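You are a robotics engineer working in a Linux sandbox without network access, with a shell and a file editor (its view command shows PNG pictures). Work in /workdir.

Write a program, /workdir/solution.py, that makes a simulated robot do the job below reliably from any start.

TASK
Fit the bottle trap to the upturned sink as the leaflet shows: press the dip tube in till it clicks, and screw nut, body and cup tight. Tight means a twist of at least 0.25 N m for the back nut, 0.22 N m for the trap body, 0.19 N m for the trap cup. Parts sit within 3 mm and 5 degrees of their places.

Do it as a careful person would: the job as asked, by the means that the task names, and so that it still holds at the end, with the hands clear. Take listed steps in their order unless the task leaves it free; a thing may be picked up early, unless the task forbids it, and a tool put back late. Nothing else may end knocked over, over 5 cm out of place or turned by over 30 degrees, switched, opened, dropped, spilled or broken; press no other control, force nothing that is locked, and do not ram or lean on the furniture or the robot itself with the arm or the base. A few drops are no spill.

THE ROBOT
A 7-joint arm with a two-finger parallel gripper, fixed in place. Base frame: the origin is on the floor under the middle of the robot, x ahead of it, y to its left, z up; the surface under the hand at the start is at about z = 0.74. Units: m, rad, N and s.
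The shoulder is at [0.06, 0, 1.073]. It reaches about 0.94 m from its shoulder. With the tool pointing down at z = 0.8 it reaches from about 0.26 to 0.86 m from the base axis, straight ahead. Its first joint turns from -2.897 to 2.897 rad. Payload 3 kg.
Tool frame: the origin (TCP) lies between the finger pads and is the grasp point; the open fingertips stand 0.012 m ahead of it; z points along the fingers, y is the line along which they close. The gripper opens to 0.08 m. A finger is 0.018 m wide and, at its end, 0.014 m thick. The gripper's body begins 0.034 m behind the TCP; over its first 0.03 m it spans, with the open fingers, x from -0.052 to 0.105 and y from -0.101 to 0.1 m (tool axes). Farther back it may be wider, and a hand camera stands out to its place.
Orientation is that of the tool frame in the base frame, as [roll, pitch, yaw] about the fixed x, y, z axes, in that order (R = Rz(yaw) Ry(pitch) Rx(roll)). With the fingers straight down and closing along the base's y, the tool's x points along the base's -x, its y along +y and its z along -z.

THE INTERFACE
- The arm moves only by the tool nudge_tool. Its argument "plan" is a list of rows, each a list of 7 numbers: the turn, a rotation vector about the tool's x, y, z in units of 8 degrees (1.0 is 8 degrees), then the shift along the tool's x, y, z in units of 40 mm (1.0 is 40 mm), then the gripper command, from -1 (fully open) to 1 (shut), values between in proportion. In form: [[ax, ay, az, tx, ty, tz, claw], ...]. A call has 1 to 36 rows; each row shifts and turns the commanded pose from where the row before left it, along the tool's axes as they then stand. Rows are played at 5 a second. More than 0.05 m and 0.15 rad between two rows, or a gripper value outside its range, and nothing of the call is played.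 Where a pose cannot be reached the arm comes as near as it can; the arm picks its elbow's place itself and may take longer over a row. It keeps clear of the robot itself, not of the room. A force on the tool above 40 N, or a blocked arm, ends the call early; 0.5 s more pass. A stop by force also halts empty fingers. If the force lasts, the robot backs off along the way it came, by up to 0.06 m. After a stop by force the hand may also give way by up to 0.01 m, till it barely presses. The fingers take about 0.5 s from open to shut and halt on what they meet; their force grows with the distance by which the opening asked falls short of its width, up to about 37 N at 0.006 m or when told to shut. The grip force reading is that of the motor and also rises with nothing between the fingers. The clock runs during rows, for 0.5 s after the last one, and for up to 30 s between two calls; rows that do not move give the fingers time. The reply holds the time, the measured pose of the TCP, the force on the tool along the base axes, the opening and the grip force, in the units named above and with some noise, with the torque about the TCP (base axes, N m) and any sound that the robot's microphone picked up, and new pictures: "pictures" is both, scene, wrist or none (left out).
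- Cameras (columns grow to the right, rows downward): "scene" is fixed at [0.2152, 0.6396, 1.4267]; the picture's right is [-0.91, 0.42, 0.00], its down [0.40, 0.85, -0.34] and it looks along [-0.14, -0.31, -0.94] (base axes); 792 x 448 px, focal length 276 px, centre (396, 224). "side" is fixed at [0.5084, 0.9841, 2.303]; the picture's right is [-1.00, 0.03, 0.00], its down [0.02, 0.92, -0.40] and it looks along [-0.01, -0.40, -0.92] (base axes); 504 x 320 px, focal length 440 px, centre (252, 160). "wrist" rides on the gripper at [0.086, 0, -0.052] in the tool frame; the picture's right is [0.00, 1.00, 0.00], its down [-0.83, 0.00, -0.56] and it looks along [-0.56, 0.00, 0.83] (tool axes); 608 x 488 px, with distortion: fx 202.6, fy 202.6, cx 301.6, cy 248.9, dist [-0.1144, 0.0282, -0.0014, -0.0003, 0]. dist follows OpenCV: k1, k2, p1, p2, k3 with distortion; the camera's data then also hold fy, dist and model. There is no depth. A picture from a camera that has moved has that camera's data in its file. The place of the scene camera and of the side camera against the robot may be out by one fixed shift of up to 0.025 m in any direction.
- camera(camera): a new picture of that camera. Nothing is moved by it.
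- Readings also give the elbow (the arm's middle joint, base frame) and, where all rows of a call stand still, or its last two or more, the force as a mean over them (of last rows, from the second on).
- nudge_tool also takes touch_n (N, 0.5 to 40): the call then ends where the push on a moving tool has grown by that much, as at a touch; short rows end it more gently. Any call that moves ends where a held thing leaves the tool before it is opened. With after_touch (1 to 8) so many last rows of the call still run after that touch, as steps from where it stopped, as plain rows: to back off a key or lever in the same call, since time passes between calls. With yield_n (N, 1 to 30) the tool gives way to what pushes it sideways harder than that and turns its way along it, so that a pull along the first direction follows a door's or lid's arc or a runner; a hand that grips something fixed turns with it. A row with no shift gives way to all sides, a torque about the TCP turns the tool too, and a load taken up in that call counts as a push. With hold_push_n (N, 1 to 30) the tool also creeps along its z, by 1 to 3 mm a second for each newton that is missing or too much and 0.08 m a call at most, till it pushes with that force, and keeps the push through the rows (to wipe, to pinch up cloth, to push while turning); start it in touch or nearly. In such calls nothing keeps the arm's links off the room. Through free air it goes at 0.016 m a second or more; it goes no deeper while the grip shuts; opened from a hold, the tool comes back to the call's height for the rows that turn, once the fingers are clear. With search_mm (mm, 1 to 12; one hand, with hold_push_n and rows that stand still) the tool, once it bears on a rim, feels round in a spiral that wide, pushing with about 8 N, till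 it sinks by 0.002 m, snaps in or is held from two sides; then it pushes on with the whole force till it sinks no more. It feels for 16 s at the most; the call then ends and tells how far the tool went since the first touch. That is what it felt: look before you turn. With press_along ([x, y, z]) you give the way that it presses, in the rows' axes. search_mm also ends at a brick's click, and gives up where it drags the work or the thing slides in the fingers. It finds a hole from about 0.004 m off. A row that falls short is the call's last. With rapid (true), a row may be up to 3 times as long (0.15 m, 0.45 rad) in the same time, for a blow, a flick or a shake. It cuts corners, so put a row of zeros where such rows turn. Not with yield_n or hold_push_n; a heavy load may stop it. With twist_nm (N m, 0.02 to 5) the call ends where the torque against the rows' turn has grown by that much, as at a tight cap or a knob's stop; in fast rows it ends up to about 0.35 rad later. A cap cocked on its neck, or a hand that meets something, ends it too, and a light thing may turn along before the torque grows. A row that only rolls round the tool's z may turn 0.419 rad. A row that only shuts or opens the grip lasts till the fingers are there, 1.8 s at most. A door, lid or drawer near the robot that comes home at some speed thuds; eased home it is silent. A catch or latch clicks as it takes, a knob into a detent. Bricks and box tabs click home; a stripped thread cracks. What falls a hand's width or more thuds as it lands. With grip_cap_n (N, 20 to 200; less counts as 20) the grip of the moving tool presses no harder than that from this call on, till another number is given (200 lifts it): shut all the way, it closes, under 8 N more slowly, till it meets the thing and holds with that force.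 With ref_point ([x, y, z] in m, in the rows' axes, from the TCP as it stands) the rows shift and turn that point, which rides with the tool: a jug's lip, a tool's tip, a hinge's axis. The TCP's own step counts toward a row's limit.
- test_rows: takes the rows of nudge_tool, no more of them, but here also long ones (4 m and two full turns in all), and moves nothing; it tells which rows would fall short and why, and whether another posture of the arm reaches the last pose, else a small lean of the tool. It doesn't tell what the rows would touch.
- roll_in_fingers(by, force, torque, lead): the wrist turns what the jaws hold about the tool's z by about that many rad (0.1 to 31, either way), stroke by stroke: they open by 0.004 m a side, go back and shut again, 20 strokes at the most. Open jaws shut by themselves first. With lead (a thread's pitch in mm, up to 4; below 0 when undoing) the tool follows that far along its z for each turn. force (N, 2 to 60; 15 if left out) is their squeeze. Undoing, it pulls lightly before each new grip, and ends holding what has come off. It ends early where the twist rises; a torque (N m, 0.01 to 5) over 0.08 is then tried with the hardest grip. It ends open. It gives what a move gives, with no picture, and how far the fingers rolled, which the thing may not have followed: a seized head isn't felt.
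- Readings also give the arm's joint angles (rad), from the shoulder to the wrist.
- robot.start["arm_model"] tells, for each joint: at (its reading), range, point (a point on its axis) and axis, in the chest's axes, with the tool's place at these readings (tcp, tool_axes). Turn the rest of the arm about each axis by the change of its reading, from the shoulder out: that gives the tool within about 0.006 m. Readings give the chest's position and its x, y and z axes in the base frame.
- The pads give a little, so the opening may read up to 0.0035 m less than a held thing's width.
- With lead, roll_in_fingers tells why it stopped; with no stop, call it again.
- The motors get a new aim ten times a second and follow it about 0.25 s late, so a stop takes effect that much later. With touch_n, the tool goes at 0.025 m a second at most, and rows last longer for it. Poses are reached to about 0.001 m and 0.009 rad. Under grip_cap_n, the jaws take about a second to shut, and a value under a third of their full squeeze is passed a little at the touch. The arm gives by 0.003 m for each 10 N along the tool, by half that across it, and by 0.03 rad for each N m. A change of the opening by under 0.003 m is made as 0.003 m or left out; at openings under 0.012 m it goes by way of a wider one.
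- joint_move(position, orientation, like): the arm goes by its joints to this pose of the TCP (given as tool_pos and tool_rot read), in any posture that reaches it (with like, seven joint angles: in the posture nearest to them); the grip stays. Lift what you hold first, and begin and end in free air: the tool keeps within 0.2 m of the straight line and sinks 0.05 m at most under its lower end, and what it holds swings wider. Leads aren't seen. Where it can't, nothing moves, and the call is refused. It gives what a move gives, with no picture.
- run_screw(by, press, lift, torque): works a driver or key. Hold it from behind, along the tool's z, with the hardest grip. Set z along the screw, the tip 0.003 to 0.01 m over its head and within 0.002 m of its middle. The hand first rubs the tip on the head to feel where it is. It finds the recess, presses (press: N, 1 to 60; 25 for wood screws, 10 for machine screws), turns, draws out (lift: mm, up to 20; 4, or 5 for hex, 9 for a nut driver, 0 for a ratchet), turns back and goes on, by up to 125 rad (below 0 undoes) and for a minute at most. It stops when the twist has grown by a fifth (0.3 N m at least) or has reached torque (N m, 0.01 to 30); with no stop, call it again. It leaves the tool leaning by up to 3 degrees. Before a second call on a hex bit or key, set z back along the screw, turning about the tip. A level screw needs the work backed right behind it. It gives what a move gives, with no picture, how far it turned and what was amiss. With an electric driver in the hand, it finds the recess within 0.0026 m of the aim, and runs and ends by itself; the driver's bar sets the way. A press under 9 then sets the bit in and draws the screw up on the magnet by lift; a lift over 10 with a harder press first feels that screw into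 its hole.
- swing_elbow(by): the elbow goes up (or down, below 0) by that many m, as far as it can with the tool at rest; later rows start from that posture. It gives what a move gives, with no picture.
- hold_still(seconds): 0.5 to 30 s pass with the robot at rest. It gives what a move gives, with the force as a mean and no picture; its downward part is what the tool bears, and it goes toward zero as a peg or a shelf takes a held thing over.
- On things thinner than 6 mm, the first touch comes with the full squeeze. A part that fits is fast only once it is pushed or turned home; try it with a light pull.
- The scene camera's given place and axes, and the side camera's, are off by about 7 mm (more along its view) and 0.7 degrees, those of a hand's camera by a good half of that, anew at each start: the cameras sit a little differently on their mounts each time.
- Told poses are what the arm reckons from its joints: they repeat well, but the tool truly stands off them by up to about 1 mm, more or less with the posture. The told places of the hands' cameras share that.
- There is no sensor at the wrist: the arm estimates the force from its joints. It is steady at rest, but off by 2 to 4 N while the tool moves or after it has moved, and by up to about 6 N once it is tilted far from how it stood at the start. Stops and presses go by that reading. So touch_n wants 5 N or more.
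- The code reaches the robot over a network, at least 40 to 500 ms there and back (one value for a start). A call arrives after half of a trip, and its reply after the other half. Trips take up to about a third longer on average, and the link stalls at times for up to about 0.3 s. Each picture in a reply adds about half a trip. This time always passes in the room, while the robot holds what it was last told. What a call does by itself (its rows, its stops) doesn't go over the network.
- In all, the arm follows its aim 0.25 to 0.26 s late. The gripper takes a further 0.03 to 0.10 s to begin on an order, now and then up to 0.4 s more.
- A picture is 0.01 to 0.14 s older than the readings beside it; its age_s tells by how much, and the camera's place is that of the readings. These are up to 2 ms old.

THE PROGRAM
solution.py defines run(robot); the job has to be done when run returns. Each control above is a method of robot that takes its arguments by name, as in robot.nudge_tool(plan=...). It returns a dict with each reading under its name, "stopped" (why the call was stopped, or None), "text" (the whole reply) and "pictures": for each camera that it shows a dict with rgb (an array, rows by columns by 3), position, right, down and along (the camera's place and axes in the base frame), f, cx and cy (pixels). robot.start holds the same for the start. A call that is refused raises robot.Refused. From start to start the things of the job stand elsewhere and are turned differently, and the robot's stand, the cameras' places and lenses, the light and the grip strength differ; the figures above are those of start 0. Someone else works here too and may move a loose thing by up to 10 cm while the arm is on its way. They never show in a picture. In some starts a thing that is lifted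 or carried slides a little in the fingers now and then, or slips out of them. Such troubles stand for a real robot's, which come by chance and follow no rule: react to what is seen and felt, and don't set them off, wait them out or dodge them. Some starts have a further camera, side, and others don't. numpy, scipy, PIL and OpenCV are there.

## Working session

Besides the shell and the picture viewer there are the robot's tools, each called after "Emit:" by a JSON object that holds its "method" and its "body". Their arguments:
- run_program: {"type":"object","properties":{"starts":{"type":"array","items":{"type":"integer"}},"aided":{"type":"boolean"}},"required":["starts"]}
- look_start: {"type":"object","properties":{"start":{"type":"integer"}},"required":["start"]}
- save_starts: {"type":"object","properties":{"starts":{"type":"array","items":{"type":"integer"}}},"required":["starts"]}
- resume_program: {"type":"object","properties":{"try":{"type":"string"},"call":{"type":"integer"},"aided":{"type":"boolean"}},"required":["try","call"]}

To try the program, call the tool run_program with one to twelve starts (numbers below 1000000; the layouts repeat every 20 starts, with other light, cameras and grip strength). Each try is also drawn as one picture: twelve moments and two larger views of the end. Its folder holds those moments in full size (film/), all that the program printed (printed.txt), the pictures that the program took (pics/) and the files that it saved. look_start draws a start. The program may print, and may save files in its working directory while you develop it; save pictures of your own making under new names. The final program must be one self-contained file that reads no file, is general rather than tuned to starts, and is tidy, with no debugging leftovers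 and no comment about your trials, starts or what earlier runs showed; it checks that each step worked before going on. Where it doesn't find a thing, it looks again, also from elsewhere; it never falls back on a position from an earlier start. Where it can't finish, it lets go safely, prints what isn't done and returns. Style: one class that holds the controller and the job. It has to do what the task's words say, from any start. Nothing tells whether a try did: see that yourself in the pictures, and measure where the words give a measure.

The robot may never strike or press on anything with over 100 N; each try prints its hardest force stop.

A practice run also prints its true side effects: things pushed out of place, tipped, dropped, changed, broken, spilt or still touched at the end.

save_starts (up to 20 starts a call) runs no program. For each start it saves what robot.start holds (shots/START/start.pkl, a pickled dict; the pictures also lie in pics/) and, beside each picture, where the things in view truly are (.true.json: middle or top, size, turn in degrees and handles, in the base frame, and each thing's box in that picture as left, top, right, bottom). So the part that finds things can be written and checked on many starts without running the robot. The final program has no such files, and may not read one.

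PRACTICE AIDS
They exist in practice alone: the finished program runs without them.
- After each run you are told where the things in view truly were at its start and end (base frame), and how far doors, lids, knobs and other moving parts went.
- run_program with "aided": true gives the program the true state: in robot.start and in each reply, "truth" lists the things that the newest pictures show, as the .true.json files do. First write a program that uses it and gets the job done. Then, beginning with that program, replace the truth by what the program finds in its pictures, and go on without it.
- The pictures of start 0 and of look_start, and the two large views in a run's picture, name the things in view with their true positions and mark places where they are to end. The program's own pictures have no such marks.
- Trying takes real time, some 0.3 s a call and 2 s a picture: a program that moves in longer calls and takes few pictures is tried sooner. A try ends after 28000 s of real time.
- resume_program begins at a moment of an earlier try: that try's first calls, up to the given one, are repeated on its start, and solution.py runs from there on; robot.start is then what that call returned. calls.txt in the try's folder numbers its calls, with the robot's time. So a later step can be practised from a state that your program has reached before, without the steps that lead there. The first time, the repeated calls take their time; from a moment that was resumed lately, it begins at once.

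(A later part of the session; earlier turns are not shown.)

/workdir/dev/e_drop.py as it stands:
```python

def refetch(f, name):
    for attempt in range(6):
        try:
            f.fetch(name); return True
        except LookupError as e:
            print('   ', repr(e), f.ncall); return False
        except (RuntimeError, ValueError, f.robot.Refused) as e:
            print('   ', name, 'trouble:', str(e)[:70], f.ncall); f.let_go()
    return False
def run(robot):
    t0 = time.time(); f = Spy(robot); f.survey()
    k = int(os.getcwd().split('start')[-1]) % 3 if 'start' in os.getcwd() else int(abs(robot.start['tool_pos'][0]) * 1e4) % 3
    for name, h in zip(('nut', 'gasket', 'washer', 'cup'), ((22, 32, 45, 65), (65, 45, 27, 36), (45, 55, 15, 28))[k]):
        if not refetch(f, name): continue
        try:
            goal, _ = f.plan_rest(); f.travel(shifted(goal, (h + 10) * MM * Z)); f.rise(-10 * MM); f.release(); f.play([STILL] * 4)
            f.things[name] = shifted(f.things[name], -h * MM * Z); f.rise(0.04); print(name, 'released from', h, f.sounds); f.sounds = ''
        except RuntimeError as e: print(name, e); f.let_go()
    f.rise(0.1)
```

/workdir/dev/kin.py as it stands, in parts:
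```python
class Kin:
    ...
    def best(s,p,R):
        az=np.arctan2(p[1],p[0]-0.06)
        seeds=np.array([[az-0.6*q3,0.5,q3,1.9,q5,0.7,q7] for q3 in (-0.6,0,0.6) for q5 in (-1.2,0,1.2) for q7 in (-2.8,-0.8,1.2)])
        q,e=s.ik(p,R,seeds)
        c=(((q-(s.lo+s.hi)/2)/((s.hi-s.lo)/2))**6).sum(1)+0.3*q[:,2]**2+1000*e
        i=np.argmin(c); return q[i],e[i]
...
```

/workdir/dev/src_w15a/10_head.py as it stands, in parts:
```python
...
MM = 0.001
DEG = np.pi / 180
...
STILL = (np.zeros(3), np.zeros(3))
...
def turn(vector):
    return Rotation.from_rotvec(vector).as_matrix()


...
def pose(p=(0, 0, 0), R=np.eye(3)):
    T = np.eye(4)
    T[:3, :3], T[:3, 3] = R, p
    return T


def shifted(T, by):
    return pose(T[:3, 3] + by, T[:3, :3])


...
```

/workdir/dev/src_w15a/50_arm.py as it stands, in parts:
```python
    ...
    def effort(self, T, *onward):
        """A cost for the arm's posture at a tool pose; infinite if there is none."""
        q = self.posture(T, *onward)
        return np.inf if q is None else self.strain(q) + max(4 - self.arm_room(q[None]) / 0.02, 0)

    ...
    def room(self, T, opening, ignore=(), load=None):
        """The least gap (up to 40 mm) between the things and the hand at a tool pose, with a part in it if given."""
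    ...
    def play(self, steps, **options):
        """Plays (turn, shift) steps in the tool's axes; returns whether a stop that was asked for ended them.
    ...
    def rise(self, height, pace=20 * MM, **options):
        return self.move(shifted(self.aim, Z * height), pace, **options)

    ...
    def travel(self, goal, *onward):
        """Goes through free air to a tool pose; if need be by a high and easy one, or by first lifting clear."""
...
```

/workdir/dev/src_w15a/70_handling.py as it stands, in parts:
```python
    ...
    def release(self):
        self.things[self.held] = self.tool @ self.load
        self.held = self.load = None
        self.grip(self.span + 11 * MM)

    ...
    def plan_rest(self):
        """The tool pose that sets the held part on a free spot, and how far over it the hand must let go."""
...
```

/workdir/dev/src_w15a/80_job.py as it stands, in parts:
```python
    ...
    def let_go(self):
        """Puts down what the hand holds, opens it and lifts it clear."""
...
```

```bash
cd /workdir; sed -n '176,192p;326,342p;419,433p' runs/066_start125/log.txt | cut -c1-230; grep -h -o -i 'thud[a-z ]*' runs/06*/log.txt | sort | uniq -c; sed -n '95,100p' runs/066_start125/calls.txt | cut -c1-200; cat > solution.py <<'E'
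def run(robot):
    r = robot.hold_still(seconds=1)
    print(r['clock'], r['opening'], [(t['name'], t['centre']) for t in r.get('truth', [])])
E
```

```text
[93 174s]        . nudge 1  p [227.6 788.  771.8] e [ 0.1 -0.  -0. ] F [-2.7 -0.1  0.4] tz -0.10 op 50.2 q 1.33 1.20 0.08 0.97 -0.22 0.83 -2.46   
[94 176s]        . nudge 5  p [226.7 788.  811.9] e [-0.7  0.   0.1] F [-1.7 -0.1 -2.2] tz -0.14 op 50.2 q 1.32 1.11 0.09 1.03 -0.22 0.86 -2.46   
[95 177s]        . nudge 1 {'pictures': 'wrist'} p [226.7 788.2 812. ] e [-0.7  0.2  0.2] F [-1.8  0.1 -2. ] tz -0.16 op 50.2 q 1.32 1.11 0.09 1.03 -0.22 0.86 -2.46   
[95 177s]        < check_load view = None nut at [226.5 788.  799.2] tilt 0.1 load [-3.7  0.  19.5] axis [ 17.4  -0.  -98.5] (0s)
[96 180s]        . nudge 9  p [182.8 634.  811.5] e [-0.2 -0.3 -0.4] F [-3.   0.3 -0.7] tz -0.12 op 50.2 q 1.32 0.62 0.06 1.94 -0.30 0.44 -2.32   
[96 180s]      < pick = None  (12s)
[96 180s]    < fetch = None  (19s)
[96 180s]    > set_on nut
[96 180s]      > hover nut
[97 182s]        . joint 0 {'like': [0.74, 0.08, 0.02, 2.33, -0.18, 0.59, -2.41]} p [453.6 374.6 958.1] e [0. 0. 0.] F [-2.7  1.1  0.6] tz -0.27 op 0.0 q 0.83 0.08 -0.06 2.33 -0.15 0.58 -2.44  stopped: the held thing left the tool
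[97 182s]      < hover = RAISED RuntimeError('the held thing left the tool; the commanded pose is now the measured one')  (2s)
[97 182s]    < set_on = RAISED RuntimeError('the held thing left the tool; the commanded pose is now the measured one')  (2s)
[97 182s]    > let_go
[98 183s]      . nudge 1  p [453.3 374.9 957.9] e [-0.3  0.3 -0.2] F [-2.6 -0.3  0.3] tz -0.25 op 64.5 q 0.83 0.08 -0.06 2.33 -0.15 0.58 -2.44   
[99 185s]      . nudge 6  p [452.8 374.9 997.5] e [-0.8  0.3 -0.7] F [-3.3 -0.2 -1.2] tz -0.30 op 64.5 q 0.83 0.01 -0.05 2.30 -0.14 0.68 -2.45   
[99 185s]    < let_go = None  (1s)
[99 185s]    > inspect nut
[179 342s]        . nudge 1  p [333.7 603.  774.9] e [ 0.3 -0.1  0. ] F [-3.6  1.3 -0.7] tz 0.08 op 50.2 q 1.13 0.82 -0.01 1.62 0.14 0.83 0.81   
[180 344s]        . nudge 6  p [333.7 603.  815.1] e [ 0.2 -0.1  0.3] F [-3.9 -0.4 -3.3] tz -0.06 op 50.2 q 1.13 0.74 -0.01 1.64 0.14 0.89 0.82   
[181 345s]        . nudge 1 {'pictures': 'wrist'} p [333.7 603.1 814.8] e [ 0.2  0.  -0. ] F [-3.9 -0.6 -3.1] tz -0.05 op 50.2 q 1.13 0.74 -0.01 1.64 0.14 0.89 0.82   
[181 345s]        < check_load view = None nut at [331.7 602.3 803.4] tilt 8.9 load [ 0.4  0.  18.6] axis [  -0.    0. -100.] (1s)
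[182 346s]        . nudge 2  p [323.5 585.3 814.8] e [-0.3 -0.3 -0.1] F [-2.5 -0.5 -1. ] tz -0.11 op 50.2 q 1.13 0.69 -0.00 1.74 0.14 0.84 0.82   
[182 346s]      < pick = None  (11s)
[182 346s]    < fetch = None  (129s)
[182 346s]    > set_on nut
[182 346s]      > hover nut
[183 351s]        . joint 0 {'like': [0.73, 0.13, 0.02, 2.23, -0.0, 0.79, -2.22]} p [448.4 397.1 945.2] e [0. 0. 0.] F [-3.5  1.2 -2.3] tz -0.03 op 0.0 q 0.73 0.18 0.07 2.19 -0.04 0.77 -1.81  stopped: the held thing left the tool;
[183 351s]      < hover = RAISED RuntimeError('the held thing left the tool; the commanded pose is now the measured one')  (5s)
[183 351s]    < set_on = RAISED RuntimeError('the held thing left the tool; the commanded pose is now the measured one')  (5s)
[183 351s]    > let_go
[184 352s]      . nudge 1  p [447.9 397.4 945. ] e [-0.5  0.3 -0.2] F [-3.4  0.3 -2.3] tz -0.02 op 65.3 q 0.73 0.18 0.07 2.19 -0.04 0.77 -1.81   
[185 354s]      . nudge 6  p [447.6 397.4 984.5] e [-0.9  0.3 -0.7] F [-2.9 -1.6 -2.9] tz -0.27 op 65.3 q 0.72 0.12 0.08 2.15 -0.04 0.86 -1.82   
[185 354s]    < let_go = None  (1s)
[185 354s]    > inspect nut
[225 447s]        . nudge 1  p [492.5 597.7 756.9] e [-0.5  0.2 -0.1] F [-2.5  0.9  0.2] tz -0.05 op 54.7 q 0.95 1.02 -0.01 1.30 0.00 0.81 -0.16   
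[226 449s]        . nudge 6  p [492.6 597.8 796.8] e [-0.4  0.3 -0.2] F [-3.6  0.3 -3.5] tz -0.18 op 54.7 q 0.95 0.95 -0.00 1.33 0.00 0.86 -0.16   
[227 450s]        . nudge 1 {'pictures': 'wrist'} p [492.7 598.  796.6] e [-0.3  0.5 -0.4] F [-3.6  0.3 -3.5] tz -0.18 op 54.7 q 0.95 0.95 -0.00 1.33 0.00 0.86 -0.16   
[227 450s]        < check_load view = None nut at [492.8 598.1 786.7] tilt 179.9 load [-0.1 -0.   2.9] axis [  0.  -0. 100.] (1s)
[228 451s]        . nudge 1  p [480.5 581.9 797.1] e [ 0.2 -0.2  0.1] F [-2.1  0.9 -0.1] tz -0.10 op 54.7 q 0.95 0.88 0.00 1.46 -0.00 0.80 -0.16   
[228 451s]      < pick = None  (14s)
[228 451s]      > put_down
[228 451s]        < plan_rest = [[272.7 655.7 768.9],0]  (0s)
[229 452s]        . nudge 2  p [480.5 581.7 826.7] e [-0.  -0.2 -0.4] F [-3.4  0.7 -1.2] tz -0.10 op 54.7 q 0.94 0.82 0.00 1.48 -0.01 0.84 -0.16   
[230 454s]        . joint 0 {'like': [1.22, 0.74, 0.04, 1.63, -0.04, 0.77, -0.94]} p [300.8 650.3 827.4] e [0. 0. 0.] F [-3.6 -1.  -1. ] tz -0.21 op 0.0 q 1.16 0.75 0.06 1.61 -0.06 0.78 -0.82  stopped: the held thing left the tool
[230 454s]      < put_down = RAISED RuntimeError('the held thing left the tool; the commanded pose is now the measured one')  (2s)
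[230 454s]    < fetch = RAISED RuntimeError('the held thing left the tool; the commanded pose is now the measured one')  (31s)
[230 454s]    > let_go
[231 455s]      . nudge 1  p [303.5 649.9 827.9] e [ 2.7 -0.4  0.5] F [-2.6  0.3  0.1] tz -0.17 op 67.4 q 1.16 0.75 0.06 1.61 -0.06 0.78 -0.82   
[232 457s]      . nudge 6  p [303.9 649.1 867.4] e [ 3.1 -1.2 -0. ] F [-3.5  0.9 -3.2] tz -0.41 op 67.4 q 1.15 0.68 0.07 1.62 -0.06 0.84 -0.82   
      2 thud
      2 thud 
95 176.7 s nudge_tool
96 179.5 s nudge_tool
97 181.7 s joint_move
98 182.8 s nudge_tool
99 184.6 s nudge_tool
100 187.6 s joint_move
```

Emit:
{"method": "resume_program", "body": {"try": "066_start125", "call": 119}}

```text
start 125: the program ran to its end; ended at 231 s after 1 calls; force stops 0; side effects: none; picture: runs/068_start125/film.png
truly, at the start (base frame, m): upturned steel sink middle [0.455, 0.368, 0.807], turned 126.0 degrees; rubber seal middle [0.288, 0.592, 0.762], turned -44.0 degrees; plastic washer middle [0.209, 0.669, 0.762], turned -44.0 degrees; stepped gasket middle [0.162, 0.593, 0.757], turned -137.0 degrees; back nut middle [0.228, 0.788, 0.759], turned -104.0 degrees; trap body middle [0.644, 0.18, 0.777], turned 86.0 degrees; dip tube middle [0.696, 0.302, 0.765], turned -40.0 degrees; trap cup middle [0.77, 0.211, 0.778], turned -175.0 degrees; parts board middle [0.688, 0.154, 0.761], turned -48.0 degrees
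truly, at the end (base frame, m): upturned steel sink middle [0.455, 0.368, 0.807], turned 126.0 degrees; rubber seal middle [0.455, 0.368, 0.83], turned -125.0 degrees; plastic washer middle [0.455, 0.367, 0.835], turned -44.0 degrees; stepped gasket middle [0.162, 0.593, 0.757], turned -137.0 degrees; back nut middle [0.494, 0.609, 0.747], turned 125.0 degrees; trap body middle [0.644, 0.18, 0.777], turned 86.0 degrees; dip tube middle [0.696, 0.302, 0.765], turned -40.0 degrees; trap cup middle [0.77, 0.211, 0.778], turned -175.0 degrees; leaflet middle [0.624, 0.678, 0.873], turned -31.0 degrees; parts board middle [0.238, 0.62, 0.75], turned -44.0 degrees
230.6 0.0645 []
```

Emit:
{"method": "resume_program", "body": {"try": "066_start125", "call": 278}}

```text
start 125: the program ran to its end; ended at 537 s after 1 calls; force stops 0; side effects: none; picture: runs/069_start125/film.png
truly, at the start (base frame, m): upturned steel sink middle [0.455, 0.368, 0.807], turned 126.0 degrees; rubber seal middle [0.288, 0.592, 0.762], turned -44.0 degrees; plastic washer middle [0.209, 0.669, 0.762], turned -44.0 degrees; stepped gasket middle [0.162, 0.593, 0.757], turned -137.0 degrees; back nut middle [0.228, 0.788, 0.759], turned -104.0 degrees; trap body middle [0.644, 0.18, 0.777], turned 86.0 degrees; dip tube middle [0.696, 0.302, 0.765], turned -40.0 degrees; trap cup middle [0.77, 0.211, 0.778], turned -175.0 degrees; parts board middle [0.688, 0.154, 0.761], turned -48.0 degrees
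truly, at the end (base frame, m): upturned steel sink middle [0.455, 0.368, 0.807], turned 126.0 degrees; stepped gasket middle [0.162, 0.593, 0.757], turned -137.0 degrees; back nut middle [0.275, 0.653, 0.759], turned -8.0 degrees; trap body middle [0.644, 0.18, 0.777], turned 86.0 degrees; dip tube middle [0.696, 0.302, 0.765], turned -40.0 degrees; trap cup middle [0.77, 0.211, 0.778], turned -175.0 degrees; parts board middle [0.238, 0.619, 0.75], turned -45.0 degrees; leaflet middle [0.624, 0.678, 0.873], turned -31.0 degrees
536.8 0.0 []
```

Emit:
{"method": "resume_program", "body": {"try": "066_start125", "call": 205}}

```text
start 125: the program ran to its end; ended at 399 s after 1 calls; force stops 0; side effects: none; picture: runs/070_start125/film.png
truly, at the start (base frame, m): upturned steel sink middle [0.455, 0.368, 0.807], turned 126.0 degrees; rubber seal middle [0.288, 0.592, 0.762], turned -44.0 degrees; plastic washer middle [0.209, 0.669, 0.762], turned -44.0 degrees; stepped gasket middle [0.162, 0.593, 0.757], turned -137.0 degrees; back nut middle [0.228, 0.788, 0.759], turned -104.0 degrees; trap body middle [0.644, 0.18, 0.777], turned 86.0 degrees; dip tube middle [0.696, 0.302, 0.765], turned -40.0 degrees; trap cup middle [0.77, 0.211, 0.778], turned -175.0 degrees; parts board middle [0.688, 0.154, 0.761], turned -48.0 degrees
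truly, at the end (base frame, m): upturned steel sink middle [0.455, 0.368, 0.807], turned 126.0 degrees; rubber seal middle [0.455, 0.368, 0.83], turned -125.0 degrees; plastic washer middle [0.455, 0.367, 0.835], turned -44.0 degrees; stepped gasket middle [0.162, 0.593, 0.757], turned -137.0 degrees; back nut middle [0.278, 0.615, 0.767], turned 72.0 degrees; trap body middle [0.644, 0.18, 0.777], turned 86.0 degrees; dip tube middle [0.696, 0.302, 0.765], turned -40.0 degrees; trap cup middle [0.77, 0.211, 0.778], turned -175.0 degrees; leaflet middle [0.624, 0.678, 0.873], turned -31.0 degrees; parts board middle [0.238, 0.62, 0.75], turned -44.0 degrees
398.6 0.0654 []
```

Emit:
{"method": "resume_program", "body": {"try": "066_start125", "call": 232}}

```text
start 125: the program ran to its end; ended at 459 s after 1 calls; force stops 0; side effects: none; picture: runs/071_start125/film.png
truly, at the start (base frame, m): upturned steel sink middle [0.455, 0.368, 0.807], turned 126.0 degrees; rubber seal middle [0.288, 0.592, 0.762], turned -44.0 degrees; plastic washer middle [0.209, 0.669, 0.762], turned -44.0 degrees; stepped gasket middle [0.162, 0.593, 0.757], turned -137.0 degrees; back nut middle [0.228, 0.788, 0.759], turned -104.0 degrees; trap body middle [0.644, 0.18, 0.777], turned 86.0 degrees; dip tube middle [0.696, 0.302, 0.765], turned -40.0 degrees; trap cup middle [0.77, 0.211, 0.778], turned -175.0 degrees; parts board middle [0.688, 0.154, 0.761], turned -48.0 degrees
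truly, at the end (base frame, m): upturned steel sink middle [0.455, 0.368, 0.807], turned 126.0 degrees; rubber seal middle [0.455, 0.368, 0.83], turned -125.0 degrees; plastic washer middle [0.455, 0.367, 0.835], turned -44.0 degrees; stepped gasket middle [0.162, 0.593, 0.757], turned -137.0 degrees; back nut middle [0.278, 0.615, 0.767], turned 72.0 degrees; trap body middle [0.644, 0.18, 0.777], turned 86.0 degrees; dip tube middle [0.696, 0.302, 0.765], turned -40.0 degrees; trap cup middle [0.77, 0.211, 0.778], turned -175.0 degrees; parts board middle [0.238, 0.62, 0.75], turned -44.0 degrees; leaflet middle [0.624, 0.678, 0.873], turned -31.0 degrees
458.9 0.0685 []
```

```bash
cd /workdir; sed -n '509,616p' runs/066_start125/log.txt | cut -c1-170 | grep -v -E 'hold_push_n.: (2|16)\}' | head -70; grep -i 'thud' runs/06*/log.txt | cut -c1-60,200-400
```

```text
[278 536s]      < pick = None  (10s)
[278 536s]    < fetch = None  (71s)
[278 536s]    > set_on nut
[278 536s]      > hover nut
[279 541s]        . joint 0  p [464.4 366.1 959.9] e [-0.5  0.   0.4] F [-3.3  1.4 -3.6] tz -0.24 op 50.6 q 0.63 0.17 0.07 2.14 0.15 0.92 -2.33   
[280 542s]        . joint 0  p [464.9 366.1 924.8] e [0.  0.  0.3] F [-3.4 -0.2  1.9] tz 0.00 op 50.6 q 0.63 0.23 0.08 2.16 0.15 0.84 -2.34   
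[281 543s]        . nudge 1 {'pictures': 'wrist'} p [464.7 366.1 924.8] e [-0.2  0.   0.3] F [-3.3 -0.1  1.7] tz 0.00 op 50.6 q 0.63 0.23 0.08 2.16 0.15 0.84 -2.34   
[281 543s]        < check_load view = None nut at [455.  368.2 911.3] tilt 0.1 load [-6.7  0.2 21.8] axis [-15.5  -1.6 -98.8] (1s)
[281 543s]        < track_stack [view] = True sink at [455.2 367.8 807. ] tilt 0.0 axis [455.2 367.8 740. ] (0s)
[282 544s]        . nudge 3  p [464.6 366.2 902.8] e [-0.4  0.4 -0.7] F [-1.3  0.   0.1] tz 0.00 op 50.6 q 0.63 0.27 0.08 2.17 0.15 0.79 -2.35   
[283 545s]        . nudge 1 {'pictures': 'wrist'} p [464.7 366.2 903.1] e [-0.3  0.4 -0.4] F [-1.4  0.   0.1] tz -0.01 op 50.6 q 0.63 0.27 0.08 2.17 0.15 0.79 -2.35   
[283 545s]        < check_load view = None nut at [455.  368.3 889.6] tilt 0.1 load [-6.7  0.2 21.8] axis [-15.5  -1.7 -98.8] (1s)
[283 545s]        < track_stack [view] = True sink at [455.1 368.  807. ] tilt 0.0 axis [455.1 368.  740. ] (0s)
[283 545s]      < hover = arr  (12s)
[284 547s]      . nudge 3  p [464.9 366.2 897.2] e [ 0.1  0.3 -0.2] F [-2.   0.6  0.1] tz -0.11 op 50.6 q 0.63 0.28 0.08 2.17 0.15 0.78 -2.35   
[285 554s]        . nudge 34 {'touch_n': 6} p [464.4 365.9 866.9] e [-0.4 -0.   0. ] F [-1.7 -1.8 -0.7] tz -0.16 op 50.2 q 0.66 0.34 0.05 2.17 0.17 0.72 -2.37  stopped in
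[285 554s]      < lower 103.000 = 106.439  (7s)
[286 555s]      . nudge 1  p [464.4 365.9 866.9] e [-0.4  0.  -0.7] F [-1.  -1.6 -3.4] tz -0.15 op 50.2 q 0.66 0.34 0.05 2.17 0.17 0.72 -2.37   
[287 556s]      . nudge 1  p [464.4 366.1 868. ] e [-0.4  0.2  0.4] F [-1.9 -2.  -1.5] tz -0.23 op 62.2 q 0.66 0.34 0.05 2.17 0.17 0.72 -2.37   
[288 557s]      . nudge 5  p [470.2 364.  903.4] e [ 0.1 -0.2  0.2] F [-4.8 -1.  -1.2] tz -0.16 op 62.2 q 0.65 0.28 0.05 2.15 0.16 0.80 -2.37   
[288 557s]    < set_on = None  (24s)
[288 557s]    > screw nut
[288 557s]      > regrip nut
[288 557s]        > stand_over 144 0.069 3.280
[289 558s]          . nudge 1  p [470.2 364.1 903.3] e [ 0.1 -0.1  0.1] F [-4.8 -1.  -1.2] tz -0.16 op 69.3 q 0.65 0.28 0.05 2.15 0.16 0.80 -2.37   
[290 559s]          . nudge 1  p [470.2 364.2 925.6] e [-0.   0.1 -0.4] F [-2.1 -1.2 -3.1] tz -0.10 op 69.3 q 0.64 0.24 0.05 2.15 0.16 0.85 -2.36   
[291 560s]          . joint 0  p [455.  367.8 926.4] e [-0.1 -0.2  0.4] F [-2.3  0.7 -1.2] tz -0.13 op 69.3 q 0.67 0.18 0.08 2.25 -0.02 0.71 -2.52   
[292 561s]          . joint 0  p [455.  368.1 895.9] e [-0.1  0.1 -0.1] F [-3.3 -1.   0.6] tz 0.01 op 69.3 q 0.67 0.24 0.08 2.26 -0.03 0.64 -2.51   
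[293 562s]          . nudge 1 {'pictures': 'wrist'} p [455.  368.  896.1] e [-0.1  0.   0.1] F [-3.3 -1.   0.7] tz 0.00 op 69.3 q 0.67 0.24 0.08 2.26 -0.03 0.64 -2.51   
[293 562s]          < track_stack [view] = True sink at [454.6 367.9 807. ] tilt 0.0 axis [454.6 367.9 740. ] (0s)
[294 563s]          . nudge 1  p [455.  368.  896.1] e [0.4 0.1 0.1] F [-3.4 -1.1  0.7] tz 0.01 op 69.3 q 0.67 0.24 0.08 2.26 -0.03 0.64 -2.51   
[294 563s]        < stand_over = None  (3s)
[295 564s]        . nudge 1  p [454.5 368.3 896. ] e [-0.1  0.4  0. ] F [-1.6 -0.6 -0.4] tz -0.04 op 69.3 q 0.70 0.24 0.05 2.26 -0.02 0.64 -2.19   
[296 566s]        . nudge 10 {'touch_n': 8} p [454.3 368.5 866.2] e [-0.3  0.6  0.1] F [-2.   0.7  1. ] tz 0.01 op 69.3 q 0.70 0.30 0.05 2.26 -0.03 0.57 -2.19   
[297 568s]        . nudge 1  p [454.2 368.4 866.3] e [-0.4  0.5  0.2] F [-2.4  0.9  1.2] tz 0.01 op 49.9 q 0.70 0.30 0.05 2.26 -0.03 0.58 -2.19   
[297 568s]      < regrip = None  (7s)
[298 570s]      . nudge 7 {'hold_push_n': 4} p [454.2 368.4 866.3] e [-0.4  0.5  0. ] F [-2.9  0.6  3.8] tz 0.00 op 49.9 q 0.70 0.30 0.05 2.26 -0.03 0.58 -2.19   
[299 572s]      . nudge 7 {'hold_push_n': 8} p [454.2 368.4 866.3] e [-0.4  0.5  0. ] F [-4.1 -0.5  8.3] tz -0.01 op 49.9 q 0.70 0.30 0.05 2.26 -0.03 0.57 -2.19   
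[300 579s]      . nudge 33 {'hold_push_n': 14, 'twist_nm': 0.38} p [454.9 367.8 864.9] e [ 0.3 -0.1  0. ] F [-6.  -1.8 13.9] tz 0.01 op 49.9 q 1.27 0.35 -0.50 2.25 0.30 0
[301 581s]      > regrip nut
[302 582s]        . nudge 1  p [454.9 367.7 864.8] e [ 0.3 -0.2 -0.1] F [-2.9  0.7  0.3] tz 0.03 op 69.0 q 1.26 0.35 -0.50 2.25 0.30 0.60 1.52   
[303 585s]        . nudge 11  p [454.4 367.9 865.2] e [-0.2 -0.   0.3] F [-2.2 -1.1 -0.5] tz -0.14 op 69.0 q 0.58 0.31 0.17 2.26 -0.09 0.58 -2.40   
[304 586s]        . nudge 1  p [454.2 368.2 865.4] e [-0.4  0.3  0.7] F [-2.  -0.5 -0.5] tz -0.08 op 69.0 q 0.58 0.31 0.17 2.26 -0.09 0.58 -2.39   
[305 587s]        . nudge 1  p [454.3 368.2 865.4] e [-0.3  0.3  0.7] F [-2.  -0.8 -0.5] tz -0.08 op 49.9 q 0.58 0.31 0.17 2.26 -0.09 0.58 -2.39   
[305 587s]      < regrip = None  (4s)
[306 595s]      . nudge 35 {'hold_push_n': 14, 'twist_nm': 0.38} p [455.2 367.8 863.5] e [ 0.6 -0.1  0. ] F [-8.6 -2.8 14.4] tz -0.07 op 49.9 q 1.19 0.34 -0.43 2.25 0.25 
[307 597s]      > regrip nut
[308 598s]        . nudge 1  p [455.2 367.8 863.3] e [ 0.6 -0.1 -0.2] F [-5.1  1.   0.1] tz -0.06 op 69.0 q 1.19 0.34 -0.43 2.26 0.25 0.58 1.51   
[309 601s]        . nudge 11  p [454.3 368.1 862.7] e [-0.3  0.2 -0.8] F [-2.1  1.5 -0.9] tz -0.18 op 69.0 q 0.50 0.32 0.24 2.26 -0.14 0.58 -2.42   
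[310 602s]        . nudge 1  p [454.6 368.  862. ] e [ 0.   0.1 -0.8] F [-2.8  0.5 -0.7] tz -0.19 op 69.0 q 0.50 0.32 0.24 2.26 -0.14 0.57 -2.41   
[311 603s]        . nudge 1  p [454.6 368.  862. ] e [ 0.   0.1 -0.8] F [-3.1  0.4 -0.7] tz -0.18 op 50.2 q 0.50 0.32 0.24 2.26 -0.14 0.57 -2.41   
[311 603s]      < regrip = None  (4s)
[312 612s]      . nudge 35 {'hold_push_n': 14, 'twist_nm': 0.38} p [455.1 367.9 860.4] e [ 0.5 -0.   0. ] F [-7.5 -2.6 14.3] tz -0.04 op 50.2 q 1.14 0.34 -0.38 2.26 0.23 
[313 614s]      > regrip nut
[314 615s]        . nudge 1  p [454.7 368.1 860.2] e [ 0.1  0.2 -0.2] F [-3.7  0.4  0. ] tz -0.09 op 69.3 q 1.14 0.34 -0.38 2.26 0.22 0.57 1.50   
[315 618s]        . nudge 11  p [454.7 367.8 860.4] e [ 0.1 -0.1  0. ] F [-3.3  0.1 -1.4] tz -0.10 op 69.3 q 0.41 0.34 0.33 2.26 -0.19 0.57 -2.40   
[316 618s]        . nudge 1  p [454.6 367.6 860.9] e [ 0.  -0.3 -0.3] F [-2.9 -0.8 -0.9] tz -0.11 op 69.3 q 0.41 0.33 0.33 2.26 -0.19 0.57 -2.40   
[317 620s]        . nudge 1  p [454.7 367.8 860.8] e [ 0.1 -0.1 -0.4] F [-2.5 -0.8 -0.4] tz -0.11 op 50.2 q 0.41 0.33 0.33 2.26 -0.19 0.57 -2.40   
[317 620s]      < regrip = None  (4s)
[318 628s]      . nudge 35 {'hold_push_n': 14, 'twist_nm': 0.38} p [455.2 367.8 859.1] e [ 0.6 -0.1  0. ] F [-6.5 -3.9 14.9] tz -0.09 op 50.2 q 1.07 0.34 -0.31 2.26 0.18 
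[319 630s]      > regrip nut
[320 631s]        . nudge 1  p [454.2 368.2 859. ] e [-0.4  0.3 -0.1] F [-4.2  0.8 -0.2] tz -0.11 op 69.3 q 1.07 0.34 -0.31 2.26 0.18 0.57 1.49   
[321 634s]        . nudge 11  p [454.1 367.6 858.5] e [-0.5 -0.3 -0.6] F [-2.1  0.9  0.6] tz -0.05 op 69.3 q 0.34 0.35 0.40 2.26 -0.24 0.57 -2.41   
[322 635s]        . nudge 1  p [454.4 367.6 858.7] e [-0.2 -0.3 -0.8] F [-1.7  1.2 -0.8] tz -0.03 op 69.3 q 0.34 0.35 0.39 2.26 -0.24 0.57 -2.40   
[323 636s]        . nudge 1  p [454.1 367.6 859.6] e [-0.5 -0.3  0.1] F [-2.9  1.  -1.2] tz -0.07 op 50.2 q 0.34 0.34 0.40 2.26 -0.24 0.57 -2.40   
[323 636s]      < regrip = None  (4s)
[324 644s]      . nudge 35 {'hold_push_n': 14, 'twist_nm': 0.38} p [455.6 367.1 857.6] e [ 1.  -0.8  0. ] F [-4.1 -4.3 10.9] tz -0.08 op 50.2 q 1.02 0.34 -0.26 2.26 0.15 
[325 646s]      > regrip nut
[326 647s]        . nudge 1  p [454.5 368.1 856.5] e [-0.1  0.2 -1.1] F [-2.8  0.2  0.7] tz -0.05 op 69.3 q 1.02 0.34 -0.26 2.26 0.15 0.56 1.48   
[327 649s]        . nudge 11  p [454.  368.1 856.1] e [-0.6  0.2 -1.5] F [-3.3 -1.1 -1.3] tz -0.15 op 69.3 q 0.28 0.36 0.45 2.26 -0.29 0.57 -2.40   
runs/063_start100/log.txt:[180 372s]        . joint 0 {'like 0.07 0.69 0.47  heard: thud | stopped: the held thing left the tool; the commanded pose is now the measured one thud
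runs/063_start100/log.txt:[301 580s]        . joint 0 {'like0.01 0.87 -1.48  heard: thud | stopped: the held thing left the tool; the commanded pose is now the measured one thud
```

```bash
cd /workdir; python - <<'E'
s=open('dev/e_drop.py').read()
a=s.index('    for name, h in zip')
s=s[:a]+'''    for name, h, tilt in zip(('nut', 'gasket', 'washer', 'seal'), ((40, 40, 85, 110), (80, 100, 130, 180), (55, 60, 70, 95))[k], ((96, 96, 0, 0), (0, 0, 0, 0), (96, 96, 0, 0))[k]):
        if not refetch(f, name): continue
        try:
            goal, _ = f.plan_rest(); goal = shifted(goal, h * MM * Z)
            if tilt:
                tilt = 50; part = goal @ f.load; best = None
                for yaw in np.arange(12) * 30:
                    for sign in (1, -1):
                        R = turn(Z * yaw * DEG) @ turn(goal[:3, 1] * sign * tilt * DEG) @ part[:3, :3]
                        T = pose(part[:3, 3] + 22 * MM * Z, R) @ np.linalg.inv(f.load)
                        if f.room(T, 0.08) > 0.005:
                            e = f.effort(T)
                            if best is None or e < best[0]: best = (e, T)
                goal = best[1]
            f.travel(shifted(goal, 10 * MM * Z)); f.rise(-10 * MM); f.release(); f.play([STILL] * 4)
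            f.things[name] = shifted(f.things[name], -h * MM * Z); f.rise(0.04); print(name, 'released from', h, tilt, f.sounds); f.sounds = ''
        except RuntimeError as e: print(name, e); f.let_go()
    f.rise(0.1)
'''
open('dev/e_drop2.py','w').write(s)
E
cat src/*.py dev/harness.py dev/e_drop2.py > solution.py
```

```text
(no output)
```

Emit:
{"method": "run_program", "body": {"starts": [0,4,3], "aided": true}}

```text
start 0: the program ran to its end; ended at 221 s after 105 calls; force stops 0; side effects: none; picture: runs/072_start0/film.png
truly, at the start (base frame, m): upturned steel sink middle [0.502, 0.364, 0.807], turned 26.0 degrees; rubber seal middle [0.338, 0.563, 0.762], turned -45.0 degrees; plastic washer middle [0.26, 0.641, 0.762], turned -45.0 degrees; stepped gasket middle [0.224, 0.548, 0.757], turned 44.0 degrees; back nut middle [0.408, 0.692, 0.756], turned -62.0 degrees; trap body middle [0.739, 0.215, 0.777], turned 6.0 degrees; dip tube middle [0.897, 0.195, 0.761], turned -46.0 degrees; trap cup middle [0.812, 0.074, 0.778], turned 148.0 degrees; parts board middle [0.288, 0.591, 0.75], turned -45.0 degrees
truly, at the end (base frame, m): upturned steel sink middle [0.502, 0.364, 0.807], turned 26.0 degrees; rubber seal middle [0.637, 0.107, 0.754], turned 28.0 degrees; plastic washer middle [0.341, 0.644, 0.754], turned -51.0 degrees; stepped gasket middle [0.223, 0.556, 0.757], turned -127.0 degrees; back nut middle [0.295, 0.496, 0.759], turned 150.0 degrees; trap body middle [0.739, 0.215, 0.777], turned 6.0 degrees; dip tube middle [0.897, 0.195, 0.761], turned -46.0 degrees; trap cup middle [0.812, 0.074, 0.778], turned 148.0 degrees; parts board middle [0.742, 0.12, 0.761], turned -41.0 degrees
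nut released from 40 50 
gasket released from 40 50 
washer released from 85 0 thud
seal released from 110 0

start 4: the program ran to its end; ended at 251 s after 118 calls; force stops 0; side effects: none; picture: runs/072_start4/film.png
truly, at the start (base frame, m): upturned steel sink middle [0.347, 0.353, 0.807], turned 55.0 degrees; rubber seal middle [0.149, 0.583, 0.762], turned -55.0 degrees; plastic washer middle [0.086, 0.674, 0.762], turned -55.0 degrees; stepped gasket middle [0.122, 0.733, 0.757], turned 123.0 degrees; back nut middle [0.236, 0.702, 0.756], turned -76.0 degrees; trap body middle [0.501, 0.156, 0.777], turned -10.0 degrees; dip tube middle [0.613, 0.233, 0.765], turned -11.0 degrees; trap cup middle [0.692, 0.185, 0.778], turned -53.0 degrees; parts board middle [0.105, 0.62, 0.75], turned -55.0 degrees
truly, at the end (base frame, m): upturned steel sink middle [0.347, 0.353, 0.807], turned 55.0 degrees; rubber seal middle [0.001, 0.64, 0.754], turned -149.0 degrees; plastic washer middle [0.62, 0.072, 0.754], turned -74.0 degrees; stepped gasket middle [0.168, 0.663, 0.757], turned 135.0 degrees; back nut middle [0.043, 0.578, 0.759], turned 116.0 degrees; trap body middle [0.501, 0.156, 0.777], turned -10.0 degrees; dip tube middle [0.613, 0.233, 0.765], turned -11.0 degrees; trap cup middle [0.692, 0.185, 0.778], turned -53.0 degrees; parts board middle [0.105, 0.62, 0.75], turned -55.0 degrees
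nut released from 80 0 
    gasket trouble: the gasket is not where it was 53
gasket released from 100 0 thud
washer released from 130 0 thud
seal released from 180 0 thud

start 3: the program ran to its end; ended at 234 s after 101 calls; force stops 0; side effects: none; picture: runs/072_start3/film.png
truly, at the start (base frame, m): upturned steel sink middle [0.513, 0.371, 0.807], turned -41.0 degrees; rubber seal middle [0.326, 0.552, 0.762], turned -51.0 degrees; plastic washer middle [0.257, 0.638, 0.762], turned -51.0 degrees; stepped gasket middle [0.189, 0.577, 0.757], turned -38.0 degrees; back nut middle [0.312, 0.438, 0.757], turned 35.0 degrees; trap body middle [0.936, 0.147, 0.77], turned -64.0 degrees; dip tube middle [0.647, 0.189, 0.765], turned -42.0 degrees; trap cup middle [0.821, 0.216, 0.778], turned -11.0 degrees; parts board middle [0.28, 0.586, 0.75], turned -51.0 degrees
truly, at the end (base frame, m): upturned steel sink middle [0.513, 0.371, 0.807], turned -41.0 degrees; rubber seal middle [0.716, 0.076, 0.754], turned 128.0 degrees; plastic washer middle [0.338, 0.633, 0.754], turned -44.0 degrees; stepped gasket middle [0.211, 0.559, 0.757], turned 145.0 degrees; back nut middle [0.281, 0.481, 0.759], turned -89.0 degrees; trap body middle [0.936, 0.147, 0.77], turned -64.0 degrees; dip tube middle [0.647, 0.189, 0.765], turned -42.0 degrees; trap cup middle [0.821, 0.216, 0.778], turned -11.0 degrees; parts board middle [0.733, 0.164, 0.761], turned -45.0 degrees
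nut released from 40 50 
gasket released from 40 50 
washer released from 85 0 
seal released from 110 0 thud
```

```bash
cd /workdir && ls src && cat src/*.py > solution.py && wc solution.py && python -c "import solution; print('ok')" && awk 'length>120' solution.py | wc -l && grep -n "open(\|pickle\|truth\|imwrite\|np.save\|np.load" solution.py | head; grep -n "^class \|^def \|print(" solution.py
```

```text
10_head.py
20_init.py
30_pictures.py
40_finding.py
50_arm.py
60_looking.py
70_handling.py
80_job.py
90_run.py
  1871  12700 100327 solution.py
ok
0
124:def unit(v):
128:def turn(vector):
132:def turn_of(R):
136:def axes(z, x):
143:def pose(p=(0, 0, 0), R=np.eye(3)):
149:def shifted(T, by):
153:def place(T, points):
157:def local(T, points):
161:def heading(angle):
165:def bearing(v):
169:def tilt_of(T):
173:def level_grid(half, step):
178:def sample(image, uv):
186:def lathe(outline, facets=48, frame=np.eye(4)):
237:def block(low, high, frame=np.eye(4), spacing=8 * MM):
259:def union(*solids):
271:def squashed(shape, across):
280:def build_shapes():
299:def hand_skin(opening):
315:class TrapFitter:
1831:                print(f'{name}: {trouble}')
1845:                print(f'putting down: {trouble}')
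1855:            print(f'letting go: {trouble}')
1863:                print(f'{name}: fitted')
1866:            print(f'Stopped: {trouble}. Not done: {", ".join(name for name in PARTS if name not in self.done)}.')
1870:def run(robot):
```

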